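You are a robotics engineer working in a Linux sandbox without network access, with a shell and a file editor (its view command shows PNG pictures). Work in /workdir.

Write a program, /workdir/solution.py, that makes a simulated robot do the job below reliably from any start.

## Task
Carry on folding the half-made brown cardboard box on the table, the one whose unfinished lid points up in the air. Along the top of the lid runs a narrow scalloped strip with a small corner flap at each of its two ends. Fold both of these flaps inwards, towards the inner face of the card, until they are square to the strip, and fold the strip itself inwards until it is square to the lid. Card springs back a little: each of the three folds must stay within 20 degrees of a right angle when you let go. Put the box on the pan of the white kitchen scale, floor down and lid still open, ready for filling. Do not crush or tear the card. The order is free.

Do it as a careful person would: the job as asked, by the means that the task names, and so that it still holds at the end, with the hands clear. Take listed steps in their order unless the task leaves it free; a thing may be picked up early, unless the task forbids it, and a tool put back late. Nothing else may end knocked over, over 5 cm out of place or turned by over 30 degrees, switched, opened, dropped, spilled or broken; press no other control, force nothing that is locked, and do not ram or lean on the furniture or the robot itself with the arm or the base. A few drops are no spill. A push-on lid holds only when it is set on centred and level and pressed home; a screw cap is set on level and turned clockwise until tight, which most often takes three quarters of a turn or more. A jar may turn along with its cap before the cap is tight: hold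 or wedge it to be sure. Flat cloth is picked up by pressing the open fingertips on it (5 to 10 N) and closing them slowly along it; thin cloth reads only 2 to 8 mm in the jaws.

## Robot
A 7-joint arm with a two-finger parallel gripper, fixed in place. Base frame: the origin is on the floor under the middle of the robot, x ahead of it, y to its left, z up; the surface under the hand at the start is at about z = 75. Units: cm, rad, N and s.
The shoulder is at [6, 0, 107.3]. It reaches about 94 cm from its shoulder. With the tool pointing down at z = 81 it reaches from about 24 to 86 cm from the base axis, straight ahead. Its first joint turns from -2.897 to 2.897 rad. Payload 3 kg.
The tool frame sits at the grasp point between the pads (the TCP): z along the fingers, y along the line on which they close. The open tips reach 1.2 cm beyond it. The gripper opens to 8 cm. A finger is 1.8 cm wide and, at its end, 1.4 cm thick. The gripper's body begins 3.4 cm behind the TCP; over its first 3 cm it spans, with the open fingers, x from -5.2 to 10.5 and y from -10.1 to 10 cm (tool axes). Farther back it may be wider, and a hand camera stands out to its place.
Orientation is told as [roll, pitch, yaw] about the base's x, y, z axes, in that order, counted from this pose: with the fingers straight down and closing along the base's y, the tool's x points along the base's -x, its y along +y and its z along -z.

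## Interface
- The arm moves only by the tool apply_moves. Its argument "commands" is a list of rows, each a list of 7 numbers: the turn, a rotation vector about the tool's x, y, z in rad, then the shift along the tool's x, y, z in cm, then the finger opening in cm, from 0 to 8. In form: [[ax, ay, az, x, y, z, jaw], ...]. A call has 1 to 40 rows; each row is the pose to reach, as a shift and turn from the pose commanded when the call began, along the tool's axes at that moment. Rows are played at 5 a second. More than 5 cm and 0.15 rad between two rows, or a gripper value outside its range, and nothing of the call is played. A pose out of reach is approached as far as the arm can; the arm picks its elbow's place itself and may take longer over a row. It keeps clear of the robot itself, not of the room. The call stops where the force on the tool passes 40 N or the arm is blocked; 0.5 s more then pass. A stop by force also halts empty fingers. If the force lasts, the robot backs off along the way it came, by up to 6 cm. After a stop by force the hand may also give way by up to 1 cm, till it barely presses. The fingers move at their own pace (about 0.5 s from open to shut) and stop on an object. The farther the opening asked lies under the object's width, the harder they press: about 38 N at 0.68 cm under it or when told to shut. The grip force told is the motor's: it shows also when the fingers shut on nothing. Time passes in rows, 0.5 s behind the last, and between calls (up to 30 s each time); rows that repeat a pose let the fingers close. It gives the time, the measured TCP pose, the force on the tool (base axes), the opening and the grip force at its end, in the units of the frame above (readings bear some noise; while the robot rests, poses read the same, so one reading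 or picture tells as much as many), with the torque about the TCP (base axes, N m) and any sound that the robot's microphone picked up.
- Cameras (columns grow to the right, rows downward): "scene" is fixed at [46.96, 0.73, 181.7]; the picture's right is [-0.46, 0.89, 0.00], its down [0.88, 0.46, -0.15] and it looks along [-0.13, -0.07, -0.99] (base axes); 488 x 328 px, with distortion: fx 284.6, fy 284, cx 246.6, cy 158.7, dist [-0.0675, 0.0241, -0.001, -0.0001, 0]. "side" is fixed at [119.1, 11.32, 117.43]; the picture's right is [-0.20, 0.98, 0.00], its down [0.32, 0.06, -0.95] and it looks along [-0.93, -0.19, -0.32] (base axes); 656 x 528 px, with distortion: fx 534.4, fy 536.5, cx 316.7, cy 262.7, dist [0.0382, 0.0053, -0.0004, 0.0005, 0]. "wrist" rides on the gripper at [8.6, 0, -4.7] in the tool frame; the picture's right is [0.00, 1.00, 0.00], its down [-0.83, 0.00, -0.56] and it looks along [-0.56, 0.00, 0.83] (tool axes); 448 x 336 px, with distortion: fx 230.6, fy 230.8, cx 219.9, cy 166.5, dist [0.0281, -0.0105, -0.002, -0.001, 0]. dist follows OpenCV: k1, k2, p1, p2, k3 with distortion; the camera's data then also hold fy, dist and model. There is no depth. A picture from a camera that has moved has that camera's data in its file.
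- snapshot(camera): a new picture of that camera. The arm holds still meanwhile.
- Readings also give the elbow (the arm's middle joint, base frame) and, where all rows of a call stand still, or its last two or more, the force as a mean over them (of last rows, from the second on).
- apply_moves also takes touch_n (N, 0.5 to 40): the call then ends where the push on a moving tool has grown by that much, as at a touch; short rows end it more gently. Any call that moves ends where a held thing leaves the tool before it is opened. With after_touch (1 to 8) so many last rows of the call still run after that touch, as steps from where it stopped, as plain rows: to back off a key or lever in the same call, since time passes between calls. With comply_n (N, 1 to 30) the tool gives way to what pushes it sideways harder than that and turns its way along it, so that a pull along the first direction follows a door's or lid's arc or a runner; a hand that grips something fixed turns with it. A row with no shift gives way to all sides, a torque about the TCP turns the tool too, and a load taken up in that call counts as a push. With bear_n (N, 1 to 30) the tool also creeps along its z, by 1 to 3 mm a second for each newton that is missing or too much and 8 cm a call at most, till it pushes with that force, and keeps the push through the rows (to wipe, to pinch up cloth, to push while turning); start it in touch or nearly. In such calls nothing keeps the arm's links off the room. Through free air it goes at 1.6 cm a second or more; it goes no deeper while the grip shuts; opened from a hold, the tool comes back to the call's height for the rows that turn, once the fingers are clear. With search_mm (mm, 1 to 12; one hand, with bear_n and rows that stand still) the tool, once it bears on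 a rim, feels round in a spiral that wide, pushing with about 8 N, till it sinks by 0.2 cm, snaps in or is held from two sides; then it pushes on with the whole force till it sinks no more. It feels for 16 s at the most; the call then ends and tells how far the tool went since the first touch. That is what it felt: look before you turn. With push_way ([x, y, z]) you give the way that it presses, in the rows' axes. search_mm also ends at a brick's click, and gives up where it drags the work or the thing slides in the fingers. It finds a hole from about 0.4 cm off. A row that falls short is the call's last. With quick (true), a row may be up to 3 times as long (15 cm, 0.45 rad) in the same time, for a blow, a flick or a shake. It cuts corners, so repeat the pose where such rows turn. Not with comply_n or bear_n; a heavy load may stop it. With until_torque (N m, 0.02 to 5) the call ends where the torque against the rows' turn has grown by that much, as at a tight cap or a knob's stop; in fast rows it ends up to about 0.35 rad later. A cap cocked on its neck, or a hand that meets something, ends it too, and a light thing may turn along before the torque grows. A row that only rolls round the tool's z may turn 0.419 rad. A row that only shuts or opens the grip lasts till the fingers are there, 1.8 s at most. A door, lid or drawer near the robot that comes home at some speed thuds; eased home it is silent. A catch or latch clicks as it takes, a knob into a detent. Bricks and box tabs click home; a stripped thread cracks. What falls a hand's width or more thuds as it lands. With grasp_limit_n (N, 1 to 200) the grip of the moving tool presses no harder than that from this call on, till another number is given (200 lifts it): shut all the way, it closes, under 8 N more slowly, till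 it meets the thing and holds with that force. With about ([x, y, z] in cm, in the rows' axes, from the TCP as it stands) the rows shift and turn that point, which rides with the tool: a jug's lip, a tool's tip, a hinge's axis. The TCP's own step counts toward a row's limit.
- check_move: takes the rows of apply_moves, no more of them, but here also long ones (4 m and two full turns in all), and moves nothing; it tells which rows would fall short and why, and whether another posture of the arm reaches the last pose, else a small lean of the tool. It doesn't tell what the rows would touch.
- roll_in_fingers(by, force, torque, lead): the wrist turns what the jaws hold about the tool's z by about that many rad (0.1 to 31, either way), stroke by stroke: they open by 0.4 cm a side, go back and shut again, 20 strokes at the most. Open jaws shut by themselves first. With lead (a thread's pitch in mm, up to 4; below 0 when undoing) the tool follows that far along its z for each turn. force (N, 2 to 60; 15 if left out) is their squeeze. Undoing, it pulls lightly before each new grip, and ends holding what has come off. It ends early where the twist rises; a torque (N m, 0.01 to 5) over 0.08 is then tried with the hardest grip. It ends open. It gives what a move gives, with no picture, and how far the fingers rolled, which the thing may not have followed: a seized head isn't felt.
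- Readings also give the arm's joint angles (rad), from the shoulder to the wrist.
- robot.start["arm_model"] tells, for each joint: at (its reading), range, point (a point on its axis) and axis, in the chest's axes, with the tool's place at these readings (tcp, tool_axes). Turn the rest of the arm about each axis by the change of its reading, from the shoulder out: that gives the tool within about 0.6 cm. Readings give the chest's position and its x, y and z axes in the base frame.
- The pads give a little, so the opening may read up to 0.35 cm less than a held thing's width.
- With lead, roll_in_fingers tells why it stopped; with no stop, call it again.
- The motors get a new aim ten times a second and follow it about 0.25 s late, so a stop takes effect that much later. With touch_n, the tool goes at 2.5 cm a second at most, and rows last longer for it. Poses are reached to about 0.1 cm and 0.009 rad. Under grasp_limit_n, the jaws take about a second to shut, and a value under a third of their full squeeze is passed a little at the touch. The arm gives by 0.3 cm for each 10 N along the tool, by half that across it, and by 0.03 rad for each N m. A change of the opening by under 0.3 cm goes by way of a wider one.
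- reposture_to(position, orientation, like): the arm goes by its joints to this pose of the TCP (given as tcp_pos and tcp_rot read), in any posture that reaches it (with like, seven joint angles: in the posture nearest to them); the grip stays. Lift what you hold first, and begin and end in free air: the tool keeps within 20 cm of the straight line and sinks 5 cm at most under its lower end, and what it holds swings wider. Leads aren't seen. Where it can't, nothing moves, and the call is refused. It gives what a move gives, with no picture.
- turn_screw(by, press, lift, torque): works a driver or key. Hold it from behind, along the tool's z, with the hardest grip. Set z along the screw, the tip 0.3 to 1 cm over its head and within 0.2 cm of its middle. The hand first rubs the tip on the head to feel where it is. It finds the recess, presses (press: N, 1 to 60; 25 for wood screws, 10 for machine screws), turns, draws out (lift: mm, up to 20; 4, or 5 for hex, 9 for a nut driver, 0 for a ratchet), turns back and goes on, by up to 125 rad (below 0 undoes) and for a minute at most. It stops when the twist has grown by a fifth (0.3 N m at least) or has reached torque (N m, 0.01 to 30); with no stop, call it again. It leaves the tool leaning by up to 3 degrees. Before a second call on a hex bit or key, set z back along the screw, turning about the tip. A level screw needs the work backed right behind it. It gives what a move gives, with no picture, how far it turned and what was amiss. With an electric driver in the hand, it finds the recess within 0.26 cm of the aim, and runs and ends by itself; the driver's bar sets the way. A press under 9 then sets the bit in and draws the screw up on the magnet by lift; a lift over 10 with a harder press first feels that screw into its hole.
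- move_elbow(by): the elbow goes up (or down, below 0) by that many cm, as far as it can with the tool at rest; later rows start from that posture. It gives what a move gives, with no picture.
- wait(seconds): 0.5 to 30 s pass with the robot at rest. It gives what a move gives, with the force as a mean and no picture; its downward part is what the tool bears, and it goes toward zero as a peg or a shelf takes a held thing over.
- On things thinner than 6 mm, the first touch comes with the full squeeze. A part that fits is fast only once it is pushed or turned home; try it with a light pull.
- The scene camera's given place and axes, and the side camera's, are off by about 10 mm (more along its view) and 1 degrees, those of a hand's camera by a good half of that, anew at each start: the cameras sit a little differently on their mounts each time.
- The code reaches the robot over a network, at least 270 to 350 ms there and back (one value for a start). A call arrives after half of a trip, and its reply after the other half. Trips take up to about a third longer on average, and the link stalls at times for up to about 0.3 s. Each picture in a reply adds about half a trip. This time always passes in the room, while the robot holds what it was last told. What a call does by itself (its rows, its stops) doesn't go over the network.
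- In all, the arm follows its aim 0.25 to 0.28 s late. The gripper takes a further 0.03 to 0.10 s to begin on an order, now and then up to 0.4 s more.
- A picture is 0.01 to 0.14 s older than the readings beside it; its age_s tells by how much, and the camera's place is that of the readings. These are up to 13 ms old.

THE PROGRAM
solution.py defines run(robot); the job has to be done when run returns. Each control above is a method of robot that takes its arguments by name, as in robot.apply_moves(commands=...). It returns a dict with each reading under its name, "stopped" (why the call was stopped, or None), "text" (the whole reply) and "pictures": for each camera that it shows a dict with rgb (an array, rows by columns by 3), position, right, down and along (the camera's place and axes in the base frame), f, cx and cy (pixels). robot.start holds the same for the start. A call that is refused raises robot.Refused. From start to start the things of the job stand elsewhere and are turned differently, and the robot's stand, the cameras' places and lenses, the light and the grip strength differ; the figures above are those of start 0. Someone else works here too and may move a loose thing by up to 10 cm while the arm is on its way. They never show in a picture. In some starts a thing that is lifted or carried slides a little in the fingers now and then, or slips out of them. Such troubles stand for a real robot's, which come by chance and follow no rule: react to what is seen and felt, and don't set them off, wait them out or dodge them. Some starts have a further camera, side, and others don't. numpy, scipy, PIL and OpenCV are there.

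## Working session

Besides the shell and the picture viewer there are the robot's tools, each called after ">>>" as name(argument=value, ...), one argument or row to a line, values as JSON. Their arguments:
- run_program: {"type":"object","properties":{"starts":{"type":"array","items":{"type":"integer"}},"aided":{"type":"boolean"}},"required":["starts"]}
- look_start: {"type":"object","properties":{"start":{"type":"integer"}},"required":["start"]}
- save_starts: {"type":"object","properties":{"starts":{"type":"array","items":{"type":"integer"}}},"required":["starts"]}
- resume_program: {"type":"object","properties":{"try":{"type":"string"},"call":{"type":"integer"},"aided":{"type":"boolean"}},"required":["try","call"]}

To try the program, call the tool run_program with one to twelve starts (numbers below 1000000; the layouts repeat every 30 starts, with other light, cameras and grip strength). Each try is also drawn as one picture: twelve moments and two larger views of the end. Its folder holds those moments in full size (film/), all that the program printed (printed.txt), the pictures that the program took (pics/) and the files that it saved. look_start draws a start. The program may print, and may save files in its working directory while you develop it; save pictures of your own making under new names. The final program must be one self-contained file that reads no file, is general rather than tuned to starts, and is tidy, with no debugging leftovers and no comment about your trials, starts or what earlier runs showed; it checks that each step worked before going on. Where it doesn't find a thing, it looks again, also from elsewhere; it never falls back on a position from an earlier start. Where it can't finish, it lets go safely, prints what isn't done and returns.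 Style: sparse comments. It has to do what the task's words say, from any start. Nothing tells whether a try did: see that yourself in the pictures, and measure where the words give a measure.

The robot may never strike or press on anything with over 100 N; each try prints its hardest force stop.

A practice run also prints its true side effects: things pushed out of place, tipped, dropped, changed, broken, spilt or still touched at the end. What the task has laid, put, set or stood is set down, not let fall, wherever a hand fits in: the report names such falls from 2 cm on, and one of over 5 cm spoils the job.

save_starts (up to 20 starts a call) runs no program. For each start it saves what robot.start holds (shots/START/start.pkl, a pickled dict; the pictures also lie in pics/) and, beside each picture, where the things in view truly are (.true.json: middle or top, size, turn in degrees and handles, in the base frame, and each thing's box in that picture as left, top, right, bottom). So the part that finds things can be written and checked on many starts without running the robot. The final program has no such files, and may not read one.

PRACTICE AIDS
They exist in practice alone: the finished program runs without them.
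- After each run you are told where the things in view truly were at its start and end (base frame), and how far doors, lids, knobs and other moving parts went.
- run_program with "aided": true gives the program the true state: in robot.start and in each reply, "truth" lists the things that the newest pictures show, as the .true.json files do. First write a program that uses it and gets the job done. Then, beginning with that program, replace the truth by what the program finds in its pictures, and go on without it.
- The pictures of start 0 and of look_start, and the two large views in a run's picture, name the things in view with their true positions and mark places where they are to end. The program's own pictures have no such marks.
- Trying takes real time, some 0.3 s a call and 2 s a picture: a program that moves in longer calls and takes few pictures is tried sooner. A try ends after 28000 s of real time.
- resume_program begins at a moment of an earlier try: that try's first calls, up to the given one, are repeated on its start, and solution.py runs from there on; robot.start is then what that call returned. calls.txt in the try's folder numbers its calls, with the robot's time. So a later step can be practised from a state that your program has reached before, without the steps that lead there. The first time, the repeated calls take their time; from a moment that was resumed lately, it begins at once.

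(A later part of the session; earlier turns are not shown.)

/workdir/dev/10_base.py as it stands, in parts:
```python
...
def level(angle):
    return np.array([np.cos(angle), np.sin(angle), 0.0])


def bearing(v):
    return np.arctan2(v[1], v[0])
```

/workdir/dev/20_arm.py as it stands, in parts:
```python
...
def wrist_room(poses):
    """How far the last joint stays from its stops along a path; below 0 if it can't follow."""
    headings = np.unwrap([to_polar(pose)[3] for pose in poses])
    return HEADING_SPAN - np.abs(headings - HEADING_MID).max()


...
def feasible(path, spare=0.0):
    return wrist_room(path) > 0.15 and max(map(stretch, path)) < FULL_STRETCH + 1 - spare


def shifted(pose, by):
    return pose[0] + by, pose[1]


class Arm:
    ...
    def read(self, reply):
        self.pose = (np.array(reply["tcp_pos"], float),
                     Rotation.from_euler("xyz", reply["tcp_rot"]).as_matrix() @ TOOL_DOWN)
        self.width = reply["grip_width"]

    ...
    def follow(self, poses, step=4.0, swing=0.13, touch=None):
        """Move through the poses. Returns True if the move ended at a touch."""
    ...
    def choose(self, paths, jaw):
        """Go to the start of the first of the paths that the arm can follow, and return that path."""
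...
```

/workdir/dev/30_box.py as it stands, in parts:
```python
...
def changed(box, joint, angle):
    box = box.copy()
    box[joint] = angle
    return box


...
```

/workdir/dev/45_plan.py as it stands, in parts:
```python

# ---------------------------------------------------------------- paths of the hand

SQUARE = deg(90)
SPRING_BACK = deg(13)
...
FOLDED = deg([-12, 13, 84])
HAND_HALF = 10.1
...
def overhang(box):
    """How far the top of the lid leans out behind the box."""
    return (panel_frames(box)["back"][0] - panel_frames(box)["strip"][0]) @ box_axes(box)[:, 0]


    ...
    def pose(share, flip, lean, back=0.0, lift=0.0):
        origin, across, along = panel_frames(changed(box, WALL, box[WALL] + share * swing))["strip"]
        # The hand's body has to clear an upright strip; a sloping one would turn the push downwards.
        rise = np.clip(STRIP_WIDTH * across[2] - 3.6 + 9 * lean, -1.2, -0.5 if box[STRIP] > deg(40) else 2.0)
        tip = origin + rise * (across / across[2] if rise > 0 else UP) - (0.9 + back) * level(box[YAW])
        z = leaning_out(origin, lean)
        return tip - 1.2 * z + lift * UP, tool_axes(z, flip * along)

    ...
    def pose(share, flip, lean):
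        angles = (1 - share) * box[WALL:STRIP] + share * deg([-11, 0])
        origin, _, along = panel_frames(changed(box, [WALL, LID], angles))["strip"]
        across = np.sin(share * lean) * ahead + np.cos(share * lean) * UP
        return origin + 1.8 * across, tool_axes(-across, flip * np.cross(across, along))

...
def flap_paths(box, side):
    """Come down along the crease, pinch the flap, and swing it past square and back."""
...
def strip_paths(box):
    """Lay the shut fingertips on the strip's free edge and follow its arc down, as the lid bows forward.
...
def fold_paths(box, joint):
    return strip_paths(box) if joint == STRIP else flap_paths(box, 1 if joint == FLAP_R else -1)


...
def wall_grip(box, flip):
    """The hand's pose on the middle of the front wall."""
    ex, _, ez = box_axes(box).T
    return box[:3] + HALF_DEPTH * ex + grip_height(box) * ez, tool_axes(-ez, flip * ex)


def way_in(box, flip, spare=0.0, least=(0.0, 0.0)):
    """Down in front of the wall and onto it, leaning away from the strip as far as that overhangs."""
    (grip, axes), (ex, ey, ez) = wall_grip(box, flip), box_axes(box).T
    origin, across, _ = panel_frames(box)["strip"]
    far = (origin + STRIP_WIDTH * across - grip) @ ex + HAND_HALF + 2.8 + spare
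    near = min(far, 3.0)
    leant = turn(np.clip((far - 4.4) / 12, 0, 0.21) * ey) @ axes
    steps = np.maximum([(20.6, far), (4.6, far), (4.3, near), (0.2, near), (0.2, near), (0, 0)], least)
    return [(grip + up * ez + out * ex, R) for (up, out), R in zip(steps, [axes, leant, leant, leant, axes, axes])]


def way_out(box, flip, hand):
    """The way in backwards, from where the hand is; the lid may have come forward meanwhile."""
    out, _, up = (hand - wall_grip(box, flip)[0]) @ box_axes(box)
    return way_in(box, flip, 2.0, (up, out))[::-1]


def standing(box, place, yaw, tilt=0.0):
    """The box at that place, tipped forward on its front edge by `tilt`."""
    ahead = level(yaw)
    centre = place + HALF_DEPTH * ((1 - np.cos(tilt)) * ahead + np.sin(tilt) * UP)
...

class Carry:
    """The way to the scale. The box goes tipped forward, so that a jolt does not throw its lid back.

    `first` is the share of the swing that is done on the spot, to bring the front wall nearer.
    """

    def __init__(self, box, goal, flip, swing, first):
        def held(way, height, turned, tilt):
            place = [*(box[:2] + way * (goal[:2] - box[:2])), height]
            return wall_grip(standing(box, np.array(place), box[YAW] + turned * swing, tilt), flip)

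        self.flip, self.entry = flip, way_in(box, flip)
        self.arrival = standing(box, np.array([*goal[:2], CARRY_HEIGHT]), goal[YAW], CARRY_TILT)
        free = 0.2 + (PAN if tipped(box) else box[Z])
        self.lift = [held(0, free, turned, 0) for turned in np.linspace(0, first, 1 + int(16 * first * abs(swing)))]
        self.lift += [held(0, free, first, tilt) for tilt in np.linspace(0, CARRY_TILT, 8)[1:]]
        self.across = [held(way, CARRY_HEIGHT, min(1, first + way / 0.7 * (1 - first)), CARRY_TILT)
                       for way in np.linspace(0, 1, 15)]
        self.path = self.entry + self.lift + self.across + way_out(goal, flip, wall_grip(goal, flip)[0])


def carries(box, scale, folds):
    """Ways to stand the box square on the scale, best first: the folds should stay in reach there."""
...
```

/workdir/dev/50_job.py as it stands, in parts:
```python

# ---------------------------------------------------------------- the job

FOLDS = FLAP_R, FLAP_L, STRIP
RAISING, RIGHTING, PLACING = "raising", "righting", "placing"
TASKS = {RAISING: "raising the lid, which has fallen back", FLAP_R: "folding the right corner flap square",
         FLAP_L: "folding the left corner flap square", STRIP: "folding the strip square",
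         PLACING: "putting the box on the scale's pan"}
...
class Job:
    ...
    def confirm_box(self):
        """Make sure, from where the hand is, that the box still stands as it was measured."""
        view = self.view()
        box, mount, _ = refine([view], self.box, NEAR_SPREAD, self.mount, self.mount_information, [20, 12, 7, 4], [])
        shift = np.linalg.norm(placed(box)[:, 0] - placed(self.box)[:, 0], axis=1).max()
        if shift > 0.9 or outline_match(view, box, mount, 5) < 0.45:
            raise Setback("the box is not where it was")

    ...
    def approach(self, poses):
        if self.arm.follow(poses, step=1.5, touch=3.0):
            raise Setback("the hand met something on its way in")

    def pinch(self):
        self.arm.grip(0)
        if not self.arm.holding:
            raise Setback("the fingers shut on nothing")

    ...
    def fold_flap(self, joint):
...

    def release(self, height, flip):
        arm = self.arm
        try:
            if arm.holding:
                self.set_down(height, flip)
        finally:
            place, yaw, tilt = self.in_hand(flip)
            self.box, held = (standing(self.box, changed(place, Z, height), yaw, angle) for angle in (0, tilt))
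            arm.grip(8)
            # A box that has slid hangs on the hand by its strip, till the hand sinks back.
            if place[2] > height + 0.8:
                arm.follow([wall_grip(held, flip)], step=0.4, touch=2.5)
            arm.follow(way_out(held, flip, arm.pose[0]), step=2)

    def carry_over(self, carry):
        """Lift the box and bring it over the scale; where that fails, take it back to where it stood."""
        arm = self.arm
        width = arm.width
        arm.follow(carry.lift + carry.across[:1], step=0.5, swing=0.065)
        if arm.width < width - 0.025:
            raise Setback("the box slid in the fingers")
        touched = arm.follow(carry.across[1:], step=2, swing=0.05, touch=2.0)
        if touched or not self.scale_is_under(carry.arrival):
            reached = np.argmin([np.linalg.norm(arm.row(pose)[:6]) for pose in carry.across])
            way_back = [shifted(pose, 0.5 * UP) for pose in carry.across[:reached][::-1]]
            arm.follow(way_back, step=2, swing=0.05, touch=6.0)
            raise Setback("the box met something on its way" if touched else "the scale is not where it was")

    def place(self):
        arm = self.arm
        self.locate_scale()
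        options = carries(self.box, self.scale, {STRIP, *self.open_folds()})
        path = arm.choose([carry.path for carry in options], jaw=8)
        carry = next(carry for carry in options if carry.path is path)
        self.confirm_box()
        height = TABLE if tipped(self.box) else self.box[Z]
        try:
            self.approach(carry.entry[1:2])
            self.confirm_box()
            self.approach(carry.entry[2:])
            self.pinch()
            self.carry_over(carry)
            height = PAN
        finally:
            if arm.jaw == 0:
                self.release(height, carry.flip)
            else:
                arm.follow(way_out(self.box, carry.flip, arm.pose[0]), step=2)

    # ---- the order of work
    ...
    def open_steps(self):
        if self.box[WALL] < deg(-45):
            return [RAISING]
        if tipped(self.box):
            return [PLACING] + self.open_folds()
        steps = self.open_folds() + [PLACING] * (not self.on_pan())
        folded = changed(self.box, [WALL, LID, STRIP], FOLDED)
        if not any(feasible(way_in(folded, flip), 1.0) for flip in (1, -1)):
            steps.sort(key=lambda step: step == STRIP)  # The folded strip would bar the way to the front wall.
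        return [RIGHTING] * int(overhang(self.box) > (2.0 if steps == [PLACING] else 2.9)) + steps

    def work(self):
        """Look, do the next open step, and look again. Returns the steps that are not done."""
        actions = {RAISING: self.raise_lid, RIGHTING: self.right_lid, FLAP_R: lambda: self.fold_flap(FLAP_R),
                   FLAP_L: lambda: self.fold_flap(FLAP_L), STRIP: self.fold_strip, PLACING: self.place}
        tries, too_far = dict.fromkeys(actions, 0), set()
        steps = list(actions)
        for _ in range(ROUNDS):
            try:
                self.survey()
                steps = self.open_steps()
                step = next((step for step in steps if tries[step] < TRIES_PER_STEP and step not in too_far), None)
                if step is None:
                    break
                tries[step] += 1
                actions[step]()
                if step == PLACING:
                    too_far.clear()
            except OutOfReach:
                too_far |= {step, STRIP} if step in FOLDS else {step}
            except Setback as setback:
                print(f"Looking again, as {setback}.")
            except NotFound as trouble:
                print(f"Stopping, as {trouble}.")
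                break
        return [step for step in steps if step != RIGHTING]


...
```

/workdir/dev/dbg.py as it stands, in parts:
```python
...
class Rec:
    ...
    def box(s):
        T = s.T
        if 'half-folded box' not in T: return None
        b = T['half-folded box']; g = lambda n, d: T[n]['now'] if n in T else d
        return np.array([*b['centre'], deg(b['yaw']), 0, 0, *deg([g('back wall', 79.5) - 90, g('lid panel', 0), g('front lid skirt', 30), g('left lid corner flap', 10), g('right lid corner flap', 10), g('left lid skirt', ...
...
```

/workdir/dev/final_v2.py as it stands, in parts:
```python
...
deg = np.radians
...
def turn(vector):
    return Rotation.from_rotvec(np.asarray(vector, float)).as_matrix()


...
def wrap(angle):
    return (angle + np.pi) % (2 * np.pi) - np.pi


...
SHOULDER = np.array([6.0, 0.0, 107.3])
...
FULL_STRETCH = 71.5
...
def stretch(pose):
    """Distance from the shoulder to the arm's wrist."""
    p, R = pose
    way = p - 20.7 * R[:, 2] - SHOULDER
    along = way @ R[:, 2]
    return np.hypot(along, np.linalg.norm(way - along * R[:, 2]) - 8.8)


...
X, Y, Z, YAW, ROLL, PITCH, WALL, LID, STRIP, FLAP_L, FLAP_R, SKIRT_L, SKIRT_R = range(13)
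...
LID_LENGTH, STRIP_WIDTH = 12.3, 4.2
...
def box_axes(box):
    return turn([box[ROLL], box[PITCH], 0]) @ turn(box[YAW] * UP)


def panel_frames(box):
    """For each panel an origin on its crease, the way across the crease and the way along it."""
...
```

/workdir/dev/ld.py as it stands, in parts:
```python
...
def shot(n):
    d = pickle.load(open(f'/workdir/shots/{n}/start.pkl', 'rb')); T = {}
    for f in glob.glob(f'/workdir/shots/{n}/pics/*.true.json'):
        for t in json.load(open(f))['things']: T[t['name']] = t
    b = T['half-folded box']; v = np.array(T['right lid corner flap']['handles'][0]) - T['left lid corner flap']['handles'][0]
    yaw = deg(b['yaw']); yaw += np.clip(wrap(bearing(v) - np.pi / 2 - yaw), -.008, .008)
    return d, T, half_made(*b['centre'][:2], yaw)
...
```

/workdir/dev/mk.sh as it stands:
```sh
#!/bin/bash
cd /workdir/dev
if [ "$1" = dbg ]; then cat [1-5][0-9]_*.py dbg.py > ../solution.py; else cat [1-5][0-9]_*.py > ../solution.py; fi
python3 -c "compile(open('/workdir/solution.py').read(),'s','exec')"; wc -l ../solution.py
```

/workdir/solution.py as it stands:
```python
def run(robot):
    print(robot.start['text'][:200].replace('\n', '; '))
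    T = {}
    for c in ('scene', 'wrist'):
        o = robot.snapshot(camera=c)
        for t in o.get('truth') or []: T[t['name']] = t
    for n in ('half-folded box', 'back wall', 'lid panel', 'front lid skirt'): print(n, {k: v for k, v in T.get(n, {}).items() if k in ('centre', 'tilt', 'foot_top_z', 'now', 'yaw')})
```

>>> resume_program(
  try="094_start126",
  call=71,
  aided=true,
)

```text
start 126: the program ran to its end; ended at 158 s after 2 calls; force stops 0; side effects: half box front is still touched; picture: runs/095_start126/film.png
truly, at the start (base frame, cm): right lid corner flap middle [42.5, 60.6, 95.9], turned to 10.0 degrees (shut 90.0, open 0.0); left lid corner flap middle [49.1, 41.0, 95.9], turned to 10.0 degrees (shut 90.0, open 0.0); front lid skirt middle [45.5, 50.7, 96.0], turned to 30.0 degrees (shut 90.0, open 0.0); half-folded box middle [53.8, 53.5, 75.0], turned 19.0 degrees; kitchen scale pan top [25.0, 74.7, 76.8], turned 0.0 degrees; lid left locking tongue middle [48.5, 40.5, 92.2], turned to -0.0 degrees (shut 11.0, open 0.0); left lid skirt middle [49.3, 40.9, 87.5], turned to -0.0 degrees (shut 90.0, open 0.0); lid panel middle [45.8, 50.8, 88.0], turned to -0.0 degrees (shut 90.0, open 0.0); lid right locking tongue middle [41.7, 60.6, 92.2], turned to -0.0 degrees (shut 11.0, open 0.0); right lid skirt middle [42.6, 60.8, 87.5], turned to -0.0 degrees (shut 90.0, open 0.0); back left corner flap middle [52.5, 44.9, 78.8], turned to 93.0 degrees (shut 90.0, open 0.0); back wall middle [47.5, 51.4, 78.5], turned to 79.5 degrees (shut 90.0, open 0.0); left wall middle [56.4, 45.9, 78.3], turned to 90.0 degrees (shut 90.0, open 0.0); front left locking tongue middle [59.5, 47.6, 79.6], turned to 25.0 degrees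 (shut 25.0, open 0.0); front left corner flap middle [59.2, 47.1, 78.5], turned to 90.0 degrees (shut 90.0, open 0.0); back right locking tongue middle [47.9, 60.0, 79.4], turned to -0.0 degrees (shut 25.0, open 0.0)
truly, at the end (base frame, cm): right lid corner flap middle [43.9, 58.9, 94.7], turned to 90.5 degrees (shut 90.0, open 0.0); left lid corner flap middle [49.3, 43.4, 94.7], turned to 90.0 degrees (shut 90.0, open 0.0); front lid skirt middle [44.8, 50.5, 95.7], turned to 43.8 degrees (shut 90.0, open 0.0); half-folded box middle [53.9, 53.7, 75.1], turned 19.0 degrees; kitchen scale pan top [25.0, 74.7, 76.8], turned 0.0 degrees; front wall middle [59.6, 55.7, 78.5], turned to 89.8 degrees (shut 90.0, open 0.0); front left locking tongue middle [59.7, 47.8, 79.6], turned to 25.0 degrees (shut 25.0, open 0.0); front right locking tongue middle [54.8, 61.9, 79.6], turned to 25.0 degrees (shut 25.0, open 0.0); front left corner flap middle [59.4, 47.3, 78.6], turned to 90.0 degrees (shut 90.0, open 0.0); front right corner flap middle [54.3, 62.1, 78.6], turned to 90.0 degrees (shut 90.0, open 0.0); left wall middle [56.6, 46.1, 78.4], turned to 90.0 degrees (shut 90.0, open 0.0); right wall middle [51.3, 61.2, 78.4], turned to 90.0 degrees (shut 90.0, open 0.0); back right locking tongue middle [48.0, 60.1, 79.6], turned to -0.0 degrees (shut 25.0, open 0.0); back left corner flap middle [52.4, 45.0, 79.1], turned to 93.0 degrees (shut 90.0, open 0.0); back right corner flap middle [47.4, 59.5, 79.1], turned to 93.0 degrees (shut 90.0, open 0.0); back wall middle [47.4, 51.4, 78.6], turned to 74.7 degrees (shut 90.0, open 0.0)
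truly, parts that move: right lid corner flap turns from 90 (shut) to 0 (open) degrees: 10 at the start, 10 to 90.8 on the way, 90.5 at the end; left lid corner flap turns from 90 (shut) to 0 (open) degrees: 10 at the start, 10 to 90.2 on the way, 90 at the end; front lid skirt turns from 90 (shut) to 0 (open) degrees: 30 at the start, 25.2 to 53.3 on the way, 43.8 at the end; lid left locking tongue turns from 11 (shut) to 0 (open) degrees: -0 at the start, -0 to -0 on the way, -0 at the end; left lid skirt turns from 90 (shut) to 0 (open) degrees: -0 at the start, -0 to -0 on the way, -0 at the end; lid panel turns from 90 (shut) to 0 (open) degrees: -0 at the start, -0 to 8.1 on the way, 1.5 at the end; lid right locking tongue turns from 11 (shut) to 0 (open) degrees: -0 at the start, -0 to -0 on the way, -0 at the end; right lid skirt turns from 90 (shut) to 0 (open) degrees: -0 at the start, -0 to -0 on the way, -0 at the end
t: 156.9; tcp_pos: [59.75, 55.49, 80.94]; tcp_rot: [0.016, -0.003, 1.904]; wrist_force: [-0.4, 0.1, -0.1]; mean force: [0.03, 0.06, -0.3]; wrist_torque: [0.02, -0.05, 0.02]; grip_width: 0.05; finger_force: 3
half-folded box {'centre': [53.9, 53.7, 75.1], 'yaw': 19.0, 'tilt': 1, 'foot_top_z': [75.0, 75.2]}
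back wall {'centre': [47.4, 51.4, 78.6], 'now': 74.7}
lid panel {}
front lid skirt {'centre': [44.8, 50.5, 95.7], 'now': 43.9}
```

>>> resume_program(
  try="094_start126",
  call=72,
  aided=true,
)

```text
start 126: the program ran to its end; ended at 166 s after 2 calls; force stops 0; side effects: half box front is still touched; picture: runs/096_start126/film.png
truly, at the start (base frame, cm): right lid corner flap middle [42.5, 60.6, 95.9], turned to 10.0 degrees (shut 90.0, open 0.0); left lid corner flap middle [49.1, 41.0, 95.9], turned to 10.0 degrees (shut 90.0, open 0.0); front lid skirt middle [45.5, 50.7, 96.0], turned to 30.0 degrees (shut 90.0, open 0.0); half-folded box middle [53.8, 53.5, 75.0], turned 19.0 degrees; kitchen scale pan top [25.0, 74.7, 76.8], turned 0.0 degrees; lid left locking tongue middle [48.5, 40.5, 92.2], turned to -0.0 degrees (shut 11.0, open 0.0); left lid skirt middle [49.3, 40.9, 87.5], turned to -0.0 degrees (shut 90.0, open 0.0); lid panel middle [45.8, 50.8, 88.0], turned to -0.0 degrees (shut 90.0, open 0.0); lid right locking tongue middle [41.7, 60.6, 92.2], turned to -0.0 degrees (shut 11.0, open 0.0); right lid skirt middle [42.6, 60.8, 87.5], turned to -0.0 degrees (shut 90.0, open 0.0); back left corner flap middle [52.5, 44.9, 78.8], turned to 93.0 degrees (shut 90.0, open 0.0); back wall middle [47.5, 51.4, 78.5], turned to 79.5 degrees (shut 90.0, open 0.0); left wall middle [56.4, 45.9, 78.3], turned to 90.0 degrees (shut 90.0, open 0.0); front left locking tongue middle [59.5, 47.6, 79.6], turned to 25.0 degrees (shut 25.0, open 0.0); front left corner flap middle [59.2, 47.1, 78.5], turned to 90.0 degrees (shut 90.0, open 0.0); back right locking tongue middle [47.9, 60.0, 79.4], turned to -0.0 degrees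 (shut 25.0, open 0.0)
truly, at the end (base frame, cm): right lid corner flap middle [50.3, 27.8, 74.9], turned to 90.5 degrees (shut 90.0, open 0.0); left lid corner flap middle [66.4, 30.7, 74.9], turned to 89.6 degrees (shut 90.0, open 0.0); front lid skirt middle [58.4, 28.8, 72.7], turned to 39.8 degrees (shut 90.0, open 0.0); half-folded box middle [54.0, 53.7, 79.2], turned 100.0 degrees; kitchen scale pan top [25.0, 74.7, 76.8], turned 0.0 degrees; front wall middle [52.8, 60.3, 81.2], turned to 89.9 degrees (shut 90.0, open 0.0); front left locking tongue middle [60.6, 59.4, 82.9], turned to 25.0 degrees (shut 25.0, open 0.0); front right locking tongue middle [45.9, 56.8, 82.9], turned to 25.0 degrees (shut 25.0, open 0.0); front left corner flap middle [61.0, 58.8, 82.0], turned to 90.0 degrees (shut 90.0, open 0.0); front right corner flap middle [45.6, 56.1, 82.0], turned to 90.0 degrees (shut 90.0, open 0.0); left wall middle [61.7, 55.9, 82.4], turned to 90.0 degrees (shut 90.0, open 0.0); right wall middle [46.0, 53.1, 82.5], turned to 90.0 degrees (shut 90.0, open 0.0); back left locking tongue middle [62.3, 52.8, 84.3], turned to 0.0 degrees (shut 25.0, open 0.0); back right locking tongue middle [46.5, 50.0, 84.3], turned to -0.0 degrees (shut 25.0, open 0.0); back wall middle [55.6, 44.8, 79.3], turned to -34.6 degrees (shut 90.0, open 0.0); back left corner flap middle [63.3, 45.3, 81.9], turned to 93.0 degrees (shut 90.0, open 0.0)
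truly, parts that move: right lid corner flap turns from 90 (shut) to 0 (open) degrees: 10 at the start, 10 to 90.6 on the way, 90.5 at the end; left lid corner flap turns from 90 (shut) to 0 (open) degrees: 10 at the start, 10 to 90 on the way, 89.6 at the end; front lid skirt turns from 90 (shut) to 0 (open) degrees: 30 at the start, 30 to 43.9 on the way, 39.8 at the end; lid left locking tongue turns from 11 (shut) to 0 (open) degrees: -0 at the start, -0 to -0 on the way, -0 at the end; left lid skirt turns from 90 (shut) to 0 (open) degrees: -0 at the start, -0 to -0 on the way, -0 at the end; lid panel turns from 90 (shut) to 0 (open) degrees: -0 at the start, -0 to -0 on the way, -0 at the end; lid right locking tongue turns from 11 (shut) to 0 (open) degrees: -0 at the start, -0 to -0 on the way, -0 at the end; right lid skirt turns from 90 (shut) to 0 (open) degrees: -0 at the start, -0 to -0 on the way, -0 at the end
t: 164.9; tcp_pos: [52.93, 60.86, 83.62]; tcp_rot: [0.23, -0.002, -2.967]; wrist_force: [-0.4, 0.2, -0.4]; wrist_torque: [0.01, -0.01, -0.04]; grip_width: 0.06; finger_force: 30.8; joint angles: [0.887, 1.22
half-folded box {'centre': [54.0, 53.7, 79.3], 'yaw': 100.0, 'tilt': 13, 'foot_top_z': [77.8, 80.7]}
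back wall {'centre': [55.6, 44.8, 79.3], 'now': -34.6}
lid panel {}
front lid skirt {'centre': [58.4, 28.8, 72.7], 'now': 39.8}
```

```bash
cd /workdir/dev && python3 - <<'E'
s=open('45_plan.py').read()
s=s.replace('''class Carry:
''','''def too_far_out(box):
    """Whether a fold, or the front wall under the folded strip, would be beyond the arm's reach."""
    righted, folded = changed(box, [WALL, LID], deg([-5, 5])), changed(box, [WALL, LID, STRIP], FOLDED)
    choices = [fold_paths(righted, joint) for joint in FOLDS] + [[way_in(folded, flip, 1.0) for flip in (1, -1)]]
    return (np.linalg.norm((box[:3] - SHOULDER)[:2]) > 58
            and not all(any(feasible(path, 1.5) for path in paths) for paths in choices))


def drawn_nearer(box, flip):
    """The hand's pose once it has slid the box towards the shoulder."""
    return shifted(wall_grip(box, flip), 0.1 * UP - 9 * level(bearing(box[:3] - SHOULDER)))


class Carry:
''')
open('45_plan.py','w').write(s)
s=open('50_job.py').read()
s=s.replace('''RAISING, RIGHTING, PLACING = "raising", "righting", "placing"''','''RAISING, NEARING, RIGHTING, PLACING = "raising", "nearing", "righting", "placing"''')
s=s.replace('''    def release(self, height, flip):
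        arm = self.arm
        try:
''','''    def take_hold(self, entry):
        self.approach(entry[1:2])
        self.confirm_box()
        self.approach(entry[2:])
        self.pinch()

    def release(self, height, flip):
        """Set down the box, if the fingers have shut on it, and take the hand away from the front wall."""
        arm = self.arm
        if arm.jaw > 0:
            arm.follow(way_out(self.box, flip, arm.pose[0]), step=2)
            return
        try:
''')
s=s.replace('''    def carry_over(self, carry):''','''    def draw_nearer(self):
        arm = self.arm
        paths = {flip: way_in(self.box, flip) + [drawn_nearer(self.box, flip)] for flip in (-1, 1)}
        path = arm.choose(paths.values(), jaw=8)
        self.confirm_box()
        try:
            self.take_hold(path[:-1])
            arm.follow(path[-1:], step=0.3, touch=2.5)
        finally:
            self.release(TABLE, 1 if path is paths[1] else -1)

    def carry_over(self, carry):''')
s=s.replace('''            self.approach(carry.entry[1:2])
            self.confirm_box()
            self.approach(carry.entry[2:])
            self.pinch()
            self.carry_over(carry)
            height = PAN
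        finally:
            if arm.jaw == 0:
                self.release(height, carry.flip)
            else:
                arm.follow(way_out(self.box, carry.flip, arm.pose[0]), step=2)
''','''            self.take_hold(carry.entry)
            self.carry_over(carry)
            height = PAN
        finally:
            self.release(height, carry.flip)
''')
s=s.replace('''        folded = changed(self.box, [WALL, LID, STRIP], FOLDED)
        if not any(feasible(way_in(folded, flip), 1.0) for flip in (1, -1)):
            steps.sort(key=lambda step: step == STRIP)  # The folded strip would bar the way to the front wall.
        return [RIGHTING] * int(overhang(self.box) > (2.0 if steps == [PLACING] else 2.9)) + steps
''','''        if overhang(self.box) > (2.0 if steps == [PLACING] else 2.9):
            steps.insert(0, RIGHTING)
        if STRIP in steps and self.box[Z] < TABLE + 0.6 and too_far_out(self.box):
            steps.insert(int(overhang(self.box) > 4.5), NEARING)
        return steps
''')
s=s.replace('''        actions = {RAISING: self.raise_lid, RIGHTING: self.right_lid, FLAP_R: lambda: self.fold_flap(FLAP_R),
                   FLAP_L: lambda: self.fold_flap(FLAP_L), STRIP: self.fold_strip, PLACING: self.place}
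''','''        actions = {RAISING: self.raise_lid, NEARING: self.draw_nearer, RIGHTING: self.right_lid,
                   FLAP_R: lambda: self.fold_flap(FLAP_R), FLAP_L: lambda: self.fold_flap(FLAP_L),
                   STRIP: self.fold_strip, PLACING: self.place}
''')
s=s.replace('''        steps = list(actions)
''','''        steps = [*FOLDS, PLACING]
''')
s=s.replace('''                if step == PLACING:
''','''                if step in (NEARING, PLACING):
''')
s=s.replace("return [step for step in steps if step != RIGHTING]","return [step for step in steps if step in TASKS]")
open('50_job.py','w').write(s)
E
cat > t_far.py <<'E'
exec(open('ld.py').read())
for n in range(30):
    try: d,T,b=shot(n)
    except Exception as e: print(n,'no',type(e).__name__); continue
    r=np.linalg.norm((b[:3]-SHOULDER)[:2])
    if r<52: continue
    righted, folded = changed(b, [WALL, LID], deg([-5, 5])), changed(b, [WALL, LID, STRIP], FOLDED)
    ch = [fold_paths(righted, j) for j in FOLDS] + [[way_in(folded, f, 1.0) for f in (1, -1)]]
    st=[round(min([max(map(stretch,p)) for p in ps if wrist_room(p)>.15]+[99]),1) for ps in ch]
    print(n, round(r,1), too_far_out(b), *st, [bool(feasible(way_in(b,f)+[drawn_nearer(b,f)])) for f in (-1,1)])
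E
python3 t_far.py; ./mk.sh dbg
```

```text
2 58.1 False 41.2 58.0 50.0 49.9 [True, True]
4 53.9 False 41.6 55.2 44.0 50.5 [True, True]
6 71.7 True 73.3 68.5 58.8 73.8 [True, False]
8 64.2 False 56.1 65.3 52.0 63.8 [True, True]
11 53.9 False 37.0 53.9 45.9 46.0 [True, True]
12 56.6 False 43.6 57.8 46.7 52.7 [True, True]
15 55.9 False 56.2 57.4 42.9 59.3 [True, True]
17 55.1 False 55.7 56.5 42.1 58.6 [True, True]
18 56.9 False 56.7 58.5 43.9 60.1 [True, True]
20 58.1 False 58.9 59.3 45.1 61.6 [True, True]
23 58.2 False 59.5 45.7 48.0 54.7 [True, False]
26 62.6 False 45.0 62.1 54.5 53.4 [True, True]
28 52.5 False 51.6 54.5 39.7 55.4 [True, True]
1296 ../solution.py
```

>>> run_program(
  starts=[126,156,186],
  aided=true,
)

```text
start 126: the program ran to its end; ended at 252 s after 91 calls; force stops 0; side effects: none; picture: runs/097_start126/film.png
truly, at the start (base frame, cm): right lid corner flap middle [42.5, 60.6, 95.9], turned to 10.0 degrees (shut 90.0, open 0.0); left lid corner flap middle [49.1, 41.0, 95.9], turned to 10.0 degrees (shut 90.0, open 0.0); front lid skirt middle [45.5, 50.7, 96.0], turned to 30.0 degrees (shut 90.0, open 0.0); half-folded box middle [53.8, 53.5, 75.0], turned 19.0 degrees; kitchen scale pan top [25.0, 74.7, 76.8], turned 0.0 degrees; lid left locking tongue middle [48.5, 40.5, 92.2], turned to -0.0 degrees (shut 11.0, open 0.0); left lid skirt middle [49.3, 40.9, 87.5], turned to -0.0 degrees (shut 90.0, open 0.0); lid panel middle [45.8, 50.8, 88.0], turned to -0.0 degrees (shut 90.0, open 0.0); lid right locking tongue middle [41.7, 60.6, 92.2], turned to -0.0 degrees (shut 11.0, open 0.0); right lid skirt middle [42.6, 60.8, 87.5], turned to -0.0 degrees (shut 90.0, open 0.0); back left corner flap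 middle [52.5, 44.9, 78.8], turned to 93.0 degrees (shut 90.0, open 0.0); back wall middle [47.5, 51.4, 78.5], turned to 79.5 degrees (shut 90.0, open 0.0); left wall middle [56.4, 45.9, 78.3], turned to 90.0 degrees (shut 90.0, open 0.0); front left locking tongue middle [59.5, 47.6, 79.6], turned to 25.0 degrees (shut 25.0, open 0.0); front left corner flap middle [59.2, 47.1, 78.5], turned to 90.0 degrees (shut 90.0, open 0.0); back right locking tongue middle [47.9, 60.0, 79.4], turned to -0.0 degrees (shut 25.0, open 0.0)
truly, at the end (base frame, cm): right lid corner flap middle [32.8, 52.3, 77.0], turned to 8.6 degrees (shut 90.0, open 0.0); left lid corner flap middle [39.9, 32.8, 77.0], turned to 8.6 degrees (shut 90.0, open 0.0); front lid skirt middle [36.1, 42.5, 76.7], turned to 51.6 degrees (shut 90.0, open 0.0); half-folded box middle [61.2, 51.5, 75.0], turned 20.0 degrees; kitchen scale pan top [25.0, 74.7, 76.8], turned 0.0 degrees; back left locking tongue middle [60.6, 42.8, 79.4], turned to -0.0 degrees (shut 25.0, open 0.0); back right locking tongue middle [55.2, 57.8, 79.4], turned to 0.0 degrees (shut 25.0, open 0.0); back left corner flap middle [55.0, 41.1, 77.7], turned to 93.0 degrees (shut 90.0, open 0.0); back right corner flap middle [49.8, 55.6, 77.7], turned to 93.0 degrees (shut 90.0, open 0.0); front left locking tongue middle [67.0, 45.7, 79.6], turned to 25.0 degrees (shut 25.0, open 0.0); left wall middle [63.9, 44.0, 78.3], turned to 90.0 degrees (shut 90.0, open 0.0); front right locking tongue middle [61.9, 59.7, 79.6], turned to 25.0 degrees (shut 25.0, open 0.0); right wall middle [58.5, 59.0, 78.3], turned to 90.0 degrees (shut 90.0, open 0.0); front left corner flap middle [66.7, 45.2, 78.5], turned to 90.0 degrees (shut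 90.0, open 0.0); back wall middle [52.2, 48.3, 75.1], turned to 0.4 degrees (shut 90.0, open 0.0); front right corner flap middle [61.4, 59.9, 78.5], turned to 90.0 degrees (shut 90.0, open 0.0)
truly, parts that move: right lid corner flap turns from 90 (shut) to 0 (open) degrees: 10 at the start, 8.6 to 10.4 on the way, 8.6 at the end; left lid corner flap turns from 90 (shut) to 0 (open) degrees: 10 at the start, 8.6 to 10.4 on the way, 8.6 at the end; front lid skirt turns from 90 (shut) to 0 (open) degrees: 30 at the start, 30 to 89.8 on the way, 51.6 at the end; lid left locking tongue turns from 11 (shut) to 0 (open) degrees: -0 at the start, -0.7 to -0 on the way, -0.7 at the end; left lid skirt turns from 90 (shut) to 0 (open) degrees: -0 at the start, -1.8 to -0 on the way, -1.1 at the end; lid panel turns from 90 (shut) to 0 (open) degrees: -0 at the start, -0.9 to 5.1 on the way, -0.5 at the end; lid right locking tongue turns from 11 (shut) to 0 (open) degrees: -0 at the start, -0.2 to 0.5 on the way, -0.2 at the end; right lid skirt turns from 90 (shut) to 0 (open) degrees: -0 at the start, -0.1 to 0.8 on the way, -0.1 at the end
S 6 -10 -1 29 10 10 err 0.1 1  m 0.84
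  down 17 81.18 flip -1 None
S 26 -17 -2 37 9 10 err 0.1 1  m 0.82
S 41 -11 3 38 10 10 err 0.1 1  m 0.86
  down 52 80.85 flip -1 None
S 67 -90 1 50 9 10 err 0.1 1  m 0.83
S 85 -92 4 47 7 8 err 0.1 5  m 0.82
S 91 -90 2 49 6 7 err 0.1 3  m 0.85
Not done: raising the lid, which has fallen back.

start 156: the program ran to its end; ended at 904 s after 222 calls; force stops 0; side effects: none; picture: runs/097_start156/film.png
truly, at the start (base frame, cm): right lid corner flap middle [42.5, 60.6, 95.9], turned to 10.0 degrees (shut 90.0, open 0.0); left lid corner flap middle [49.1, 41.0, 95.9], turned to 10.0 degrees (shut 90.0, open 0.0); front lid skirt middle [45.5, 50.7, 96.0], turned to 30.0 degrees (shut 90.0, open 0.0); half-folded box middle [53.8, 53.5, 75.0], turned 19.0 degrees; kitchen scale pan top [25.0, 74.7, 76.8], turned 0.0 degrees; lid left locking tongue middle [48.5, 40.5, 92.2], turned to -0.0 degrees (shut 11.0, open 0.0); left lid skirt middle [49.3, 40.9, 87.5], turned to -0.0 degrees (shut 90.0, open 0.0); lid panel middle [45.8, 50.8, 88.0], turned to -0.0 degrees (shut 90.0, open 0.0)
truly, at the end (base frame, cm): right lid corner flap middle [26.2, 49.6, 76.7], turned to 8.5 degrees (shut 90.0, open 0.0); left lid corner flap middle [33.1, 30.1, 76.7], turned to 8.5 degrees (shut 90.0, open 0.0); front lid skirt middle [29.5, 39.8, 76.3], turned to 21.1 degrees (shut 90.0, open 0.0); half-folded box middle [55.2, 48.9, 75.0], turned 19.0 degrees; kitchen scale pan top [25.0, 74.7, 76.8], turned 0.0 degrees; back right locking tongue middle [49.2, 55.3, 79.4], turned to -0.0 degrees (shut 25.0, open 0.0); back left locking tongue middle [54.6, 40.2, 79.4], turned to 0.0 degrees (shut 25.0, open 0.0); back right corner flap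 middle [43.9, 53.1, 77.7], turned to 93.0 degrees (shut 90.0, open 0.0); back left corner flap middle [49.0, 38.6, 77.7], turned to 93.0 degrees (shut 90.0, open 0.0); front right locking tongue middle [56.0, 57.1, 79.6], turned to 25.0 degrees (shut 25.0, open 0.0); right wall middle [52.5, 56.5, 78.3], turned to 89.8 degrees (shut 90.0, open 0.0); front left locking tongue middle [61.0, 43.1, 79.6], turned to 25.0 degrees (shut 25.0, open 0.0); left wall middle [57.9, 41.4, 78.3], turned to 90.1 degrees (shut 90.0, open 0.0); front right corner flap middle [55.5, 57.3, 78.5], turned to 89.7 degrees (shut 90.0, open 0.0); front left corner flap middle [60.7, 42.6, 78.5], turned to 90.3 degrees (shut 90.0, open 0.0); front wall middle [60.9, 50.9, 78.5], turned to 90.0 degrees (shut 90.0, open 0.0)
truly, parts that move: right lid corner flap turns from 90 (shut) to 0 (open) degrees: 10 at the start, 8.5 to 10.2 on the way, 8.5 at the end; left lid corner flap turns from 90 (shut) to 0 (open) degrees: 10 at the start, 8.5 to 10.2 on the way, 8.5 at the end; front lid skirt turns from 90 (shut) to 0 (open) degrees: 30 at the start, 14 to 90.1 on the way, 21.1 at the end; lid left locking tongue turns from 11 (shut) to 0 (open) degrees: -0 at the start, -0.5 to -0 on the way, -0.5 at the end; left lid skirt turns from 90 (shut) to 0 (open) degrees: -0 at the start, -2.4 to -0 on the way, -2.4 at the end; lid panel turns from 90 (shut) to 0 (open) degrees: -0 at the start, -0.4 to 27.7 on the way, 2.1 at the end; lid right locking tongue turns from 11 (shut) to 0 (open) degrees: -0 at the start, -0 to 0.8 on the way, -0 at the end; right lid skirt turns from 90 (shut) to 0 (open) degrees: -0 at the start, -0.1 to 0.1 on the way, -0 at the end
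S 6 -10 -1 29 10 10 err 0.1 1  m 0.83
  down 17 81.23 flip -1 None
S 32 -90 0 38 9 10 err 0.1 3  m 0.65
S 62 -89 0 26 8 11 err 0.1 5  m 0.62
S 222 -89 0 23 8 11 err 0.1 3  m 0.62
Not done: raising the lid, which has fallen back.

start 186: the program ran to its end; ended at 616 s after 261 calls; force stops 0; side effects: none; picture: runs/097_start186/film.png
truly, at the start (base frame, cm): right lid corner flap middle [42.5, 60.6, 95.9], turned to 10.0 degrees (shut 90.0, open 0.0); left lid corner flap middle [49.1, 41.0, 95.9], turned to 10.0 degrees (shut 90.0, open 0.0); front lid skirt middle [45.5, 50.7, 96.0], turned to 30.0 degrees (shut 90.0, open 0.0); half-folded box middle [53.8, 53.5, 75.0], turned 19.0 degrees; kitchen scale pan top [25.0, 74.7, 76.8], turned 0.0 degrees; lid right locking tongue middle [41.7, 60.6, 92.2], turned to -0.0 degrees (shut 11.0, open 0.0)
truly, at the end (base frame, cm): right lid corner flap middle [33.1, 77.7, 93.4], turned to 88.7 degrees (shut 90.0, open 0.0); left lid corner flap middle [16.6, 77.6, 93.4], turned to 88.9 degrees (shut 90.0, open 0.0); front lid skirt middle [24.9, 77.5, 95.6], turned to 81.3 degrees (shut 90.0, open 0.0); half-folded box middle [24.9, 74.9, 76.8], turned -90.0 degrees; kitchen scale pan top [25.0, 74.7, 76.8], turned 0.0 degrees; lid right locking tongue middle [35.5, 80.1, 93.9], turned to 0.0 degrees (shut 11.0, open 0.0); lid left locking tongue middle [14.3, 80.0, 93.9], turned to 0.0 degrees (shut 11.0, open 0.0); lid panel middle [24.9, 81.0, 89.7], turned to 22.7 degrees (shut 90.0, open 0.0); right lid skirt middle [35.4, 81.1, 89.3], turned to 0.1 degrees (shut 90.0, open 0.0); left lid skirt middle [14.4, 81.0, 89.3], turned to 0.1 degrees (shut 90.0, open 0.0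); front right locking tongue middle [32.4, 71.5, 81.4], turned to 25.0 degrees (shut 25.0, open 0.0); front left locking tongue middle [17.5, 71.4, 81.4], turned to 25.0 degrees (shut 25.0, open 0.0); front wall middle [24.9, 68.9, 80.3], turned to 90.0 degrees (shut 90.0, open 0.0); back left locking tongue middle [16.9, 78.4, 81.2], turned to -0.0 degrees (shut 25.0, open 0.0); back right corner flap middle [32.6, 79.0, 80.6], turned to 93.0 degrees (shut 90.0, open 0.0); back wall middle [24.9, 81.6, 80.3], turned to 79.3 degrees (shut 90.0, open 0.0)
truly, parts that move: right lid corner flap turns from 90 (shut) to 0 (open) degrees: 10 at the start, 10 to 89.6 on the way, 88.7 at the end; left lid corner flap turns from 90 (shut) to 0 (open) degrees: 10 at the start, 10 to 90 on the way, 88.9 at the end; front lid skirt turns from 90 (shut) to 0 (open) degrees: 30 at the start, 28 to 85.4 on the way, 81.3 at the end; lid right locking tongue turns from 11 (shut) to 0 (open) degrees: -0 at the start, -0 to -0 on the way, 0 at the end; lid left locking tongue turns from 11 (shut) to 0 (open) degrees: -0 at the start, -0 to -0 on the way, 0 at the end; lid panel turns from 90 (shut) to 0 (open) degrees: -0 at the start, -1.6 to 29.2 on the way, 22.7 at the end; right lid skirt turns from 90 (shut) to 0 (open) degrees: -0 at the start, -0.1 to 0.1 on the way, 0.1 at the end; left lid skirt turns from 90 (shut) to 0 (open) degrees: -0 at the start, -0.1 to 0.1 on the way, 0.1 at the end
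S 6 -10 -1 29 10 10 err 0.1 1  m 0.81
  down 17 81.29 flip -1 None
S 26 -19 -3 40 10 10 err 0.2 1  m 0.83
S 41 -17 15 41 10 11 err 0.1 0  m 0.86
  down 52 81.07 flip -1 None
S 61 -22 7 44 10 10 err 0.2 0  m 0.86
S 76 -22 7 44 10 10 err 0.1 1  m 0.82
S 91 -22 7 43 10 10 err 0.1 0  m 0.85
S 106 -22 6 43 10 10 err 0.2 0  m 0.83
S 121 -22 6 43 10 10 err 0.1 0  m 0.85
S 136 -22 6 42 10 10 err 0.2 0  m 0.86
S 151 -22 7 42 10 10 err 0.2 0  m 0.80
S 166 -22 6 42 10 10 err 0.2 0  m 0.82
S 181 -22 7 41 10 10 err 0.2 0  m 0.80
S 199 -24 10 36 11 89 err 0.2 0  m 0.89
S 217 -26 13 36 90 89 err 0.2 1  m 0.85
S 231 -17 22 84 89 89 err 0.2 1  m 0.89
  scale 237 0.3
  hover 249 True (13, [78.2, 81.1]) 0.07 30.1
  down 252 81.11 flip -1 None
S 261 -11 22 81 88 89 err 0.2 1  m 0.80
Done: the three folds are square and the box stands on the scale.
```

```bash
cd /workdir/dev && python3 - <<'E'
src=open('final_v2.py').read()
m1='\n\n# ---------------------------------------------------------------- paths of the hand'
m2='\n\n# ---------------------------------------------------------------- the job'
i,j=src.index(m1),src.index(m2)
open('45_plan.py','w').write(src[i:j]); open('50_job.py','w').write(src[j:])
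E
./mk.sh; cmp ../solution.py final_v2.py && echo reverted
cat > t_choice.py <<'E'
exec(open('ld.py').read())
out=[]
for n in range(30):
    d,T,b=shot(n)
    p=T.get('kitchen scale pan')
    if p is None: out.append(f'{n} noscale'); continue
    sc=np.array([*p['top'][:2],deg(p['yaw']-90)])
    b=changed(b,[WALL,LID,STRIP,FLAP_L,FLAP_R],deg([-12,16,83,90,90]))
    c=[c for c in carries(b,sc,{STRIP}) if feasible(c.path)]
    out.append(f'{n} '+(' '.join(f"{np.degrees(wrap(k.arrival[YAW])):.0f}/{k.flip}/{len(k.lift)}/{max(map(stretch,k.path)):.1f}" for k in c[:2]) or 'none'))
open(sys.argv[1],'w').write('\n'.join(out)+'\n')
E
python3 t_choice.py /tmp/before.txt
python3 - <<'E'
s=open('45_plan.py').read()
s=s.replace('''    return strip_paths(box) if joint == STRIP else flap_paths(box, 1 if joint == FLAP_R else -1)
''','''    if joint == STRIP:
        return strip_paths(box)
    # For more reach, the pinch on a flap may bend the strip back by as much as it springs.
    return [path for back in (0, SPRING_BACK)
            for path in flap_paths(changed(box, STRIP, box[STRIP] - back), 1 if joint == FLAP_R else -1)]
''')
a=s.index('def way_in('); b=s.index('def way_out(')
s=s[:a]+'''def way_in(box, flip, spare=0.0, least=(0.0, 0.0)):
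    """Down in front of the wall and onto it, leaning away from the strip as far as that overhangs.

    Near full stretch, the hand keeps to the nearer end of the wall, and then passes closer to the strip.
    """
    def path(far, aside):
        near = min(far, 3.0)
        leant = turn(np.clip((far - 4.4) / 12, 0, 0.21) * ey) @ axes
        steps = np.maximum([(20.6, far), (4.6, far), (4.3, near), (0.2, near), (0.2, near), (0, 0)], least)
        places = steps @ [ez, ex] + np.outer([1, 1, 1, 1, 1, 0], aside * np.sign((SHOULDER - grip) @ ey) * ey)
        return list(zip(grip + places, [axes, leant, leant, leant, axes, axes]))

    (grip, axes), (ex, ey, ez) = wall_grip(box, flip), box_axes(box).T
    origin, across, _ = panel_frames(box)["strip"]
    clear = (origin + STRIP_WIDTH * across - grip) @ ex + HAND_HALF + 2.8 + spare
    paths = [path(clear, 0)] + [path(clear - closer, 5) for closer in (0, 0.6, 1.2, 1.8)]
    return next((poses for poses in paths if max(map(stretch, poses)) < FULL_STRETCH - 0.8), paths[-1])


'''+s[b:]
open('45_plan.py','w').write(s)
s=open('50_job.py').read()
s=s.replace("feasible(way_in(folded, flip), 1.0)","feasible(way_in(folded, flip), 1.5)")
open('50_job.py','w').write(s)
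E
python3 t_choice.py /tmp/after.txt; diff /tmp/before.txt /tmp/after.txt; grep noscale /tmp/after.txt
python3 - <<'E'
exec(open('ld.py').read())
d,T,b=shot(6)
for st in ([-12,13,84],[-12,17,84],[-13,19,82],[-8,14,82],[-5,14,82]):
    f=changed(b,[WALL,LID,STRIP],deg(st)); w=way_in(f,-1)
    print(st,[round(stretch(p),1) for p in w],((w[0][0]-w[-1][0])@box_axes(f)).round(1), feasible(w,1.5))
for st in ([-5,5,30],[-3,6,30]):
    f=changed(b,[WALL,LID,STRIP],deg(st)); print([ (round(max(map(stretch,p)),1),round(wrist_room(p),1)) for p in fold_paths(f,FLAP_R) if wrist_room(p)>.15])
E
```

```text
1194 ../solution.py
reverted
2c2
< 1 -135/-1/8/54.4 -45/-1/8/61.4
---
> 1 -135/-1/8/54.4 45/-1/8/71.9
5,10c5,10
< 4 135/-1/8/65.6 -135/-1/8/57.3
< 5 135/-1/8/63.3 -45/-1/8/58.2
< 6 none
< 7 -135/-1/8/53.7 -45/-1/8/60.7
< 8 -90/-1/8/65.0 0/-1/8/64.1
< 9 -135/-1/8/51.7 -45/-1/8/57.7
---
> 4 45/-1/8/70.8 135/-1/8/65.6
> 5 45/-1/8/69.7 135/-1/8/63.3
> 6 -90/-1/23/70.4 -180/-1/30/71.2
> 7 45/-1/8/71.2 -135/-1/8/53.7
> 8 90/-1/8/70.5 -90/-1/8/65.0
> 9 -135/-1/8/51.7 45/-1/8/69.2
15c15
< 14 45/-1/8/71.4 135/-1/8/61.3
---
> 14 45/-1/8/70.7 135/-1/8/61.3
19c19
< 18 -135/-1/8/59.9 -45/-1/8/59.9
---
> 18 45/-1/8/69.4 -135/-1/8/59.9
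24c24
< 23 -135/-1/8/54.5 45/-1/8/71.6
---
> 23 -135/-1/8/54.5 45/-1/8/69.5
26,27c26,27
< 25 -45/-1/8/65.4 -135/1/8/61.1
< 26 135/-1/8/65.5 -45/-1/8/64.9
---
> 25 -45/-1/8/65.4 135/-1/8/71.1
> 26 45/-1/8/71.8 135/-1/8/65.5
[-12, 13, 84] [np.float64(70.3), np.float64(69.1), np.float64(68.9), np.float64(69.2), np.float64(69.2), np.float64(68.6)] [ 3.2 -5.  20.6] True
[-12, 17, 84] [np.float64(70.6), np.float64(69.3), np.float64(68.9), np.float64(69.2), np.float64(69.2), np.float64(68.6)] [ 3.5 -5.  20.6] True
[-13, 19, 82] [np.float64(70.7), np.float64(69.4), np.float64(68.9), np.float64(69.2), np.float64(69.2), np.float64(68.6)] [ 3.6 -5.  20.6] True
[-8, 14, 82] [np.float64(70.7), np.float64(69.4), np.float64(68.9), np.float64(69.2), np.float64(69.2), np.float64(68.6)] [ 3.6 -5.  20.6] True
[-5, 14, 82] [np.float64(71.6), np.float64(70.7), np.float64(69.2), np.float64(69.5), np.float64(69.2), np.float64(68.6)] [ 4.6 -5.  20.6] False
[(np.float64(77.7), np.float64(1.2)), (np.float64(73.3), np.float64(1.2)), (np.float64(81.7), np.float64(1.2)), (np.float64(72.7), np.float64(1.2)), (np.float64(68.4), np.float64(1.2)), (np.float64(77.1), np.float64(1.2))]
[(np.float64(79.5), np.float64(1.2)), (np.float64(75.2), np.float64(1.3)), (np.float64(83.5), np.float64(1.2)), (np.float64(74.6), np.float64(1.2)), (np.float64(70.3), np.float64(1.2)), (np.float64(78.8), np.float64(1.2))]
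```

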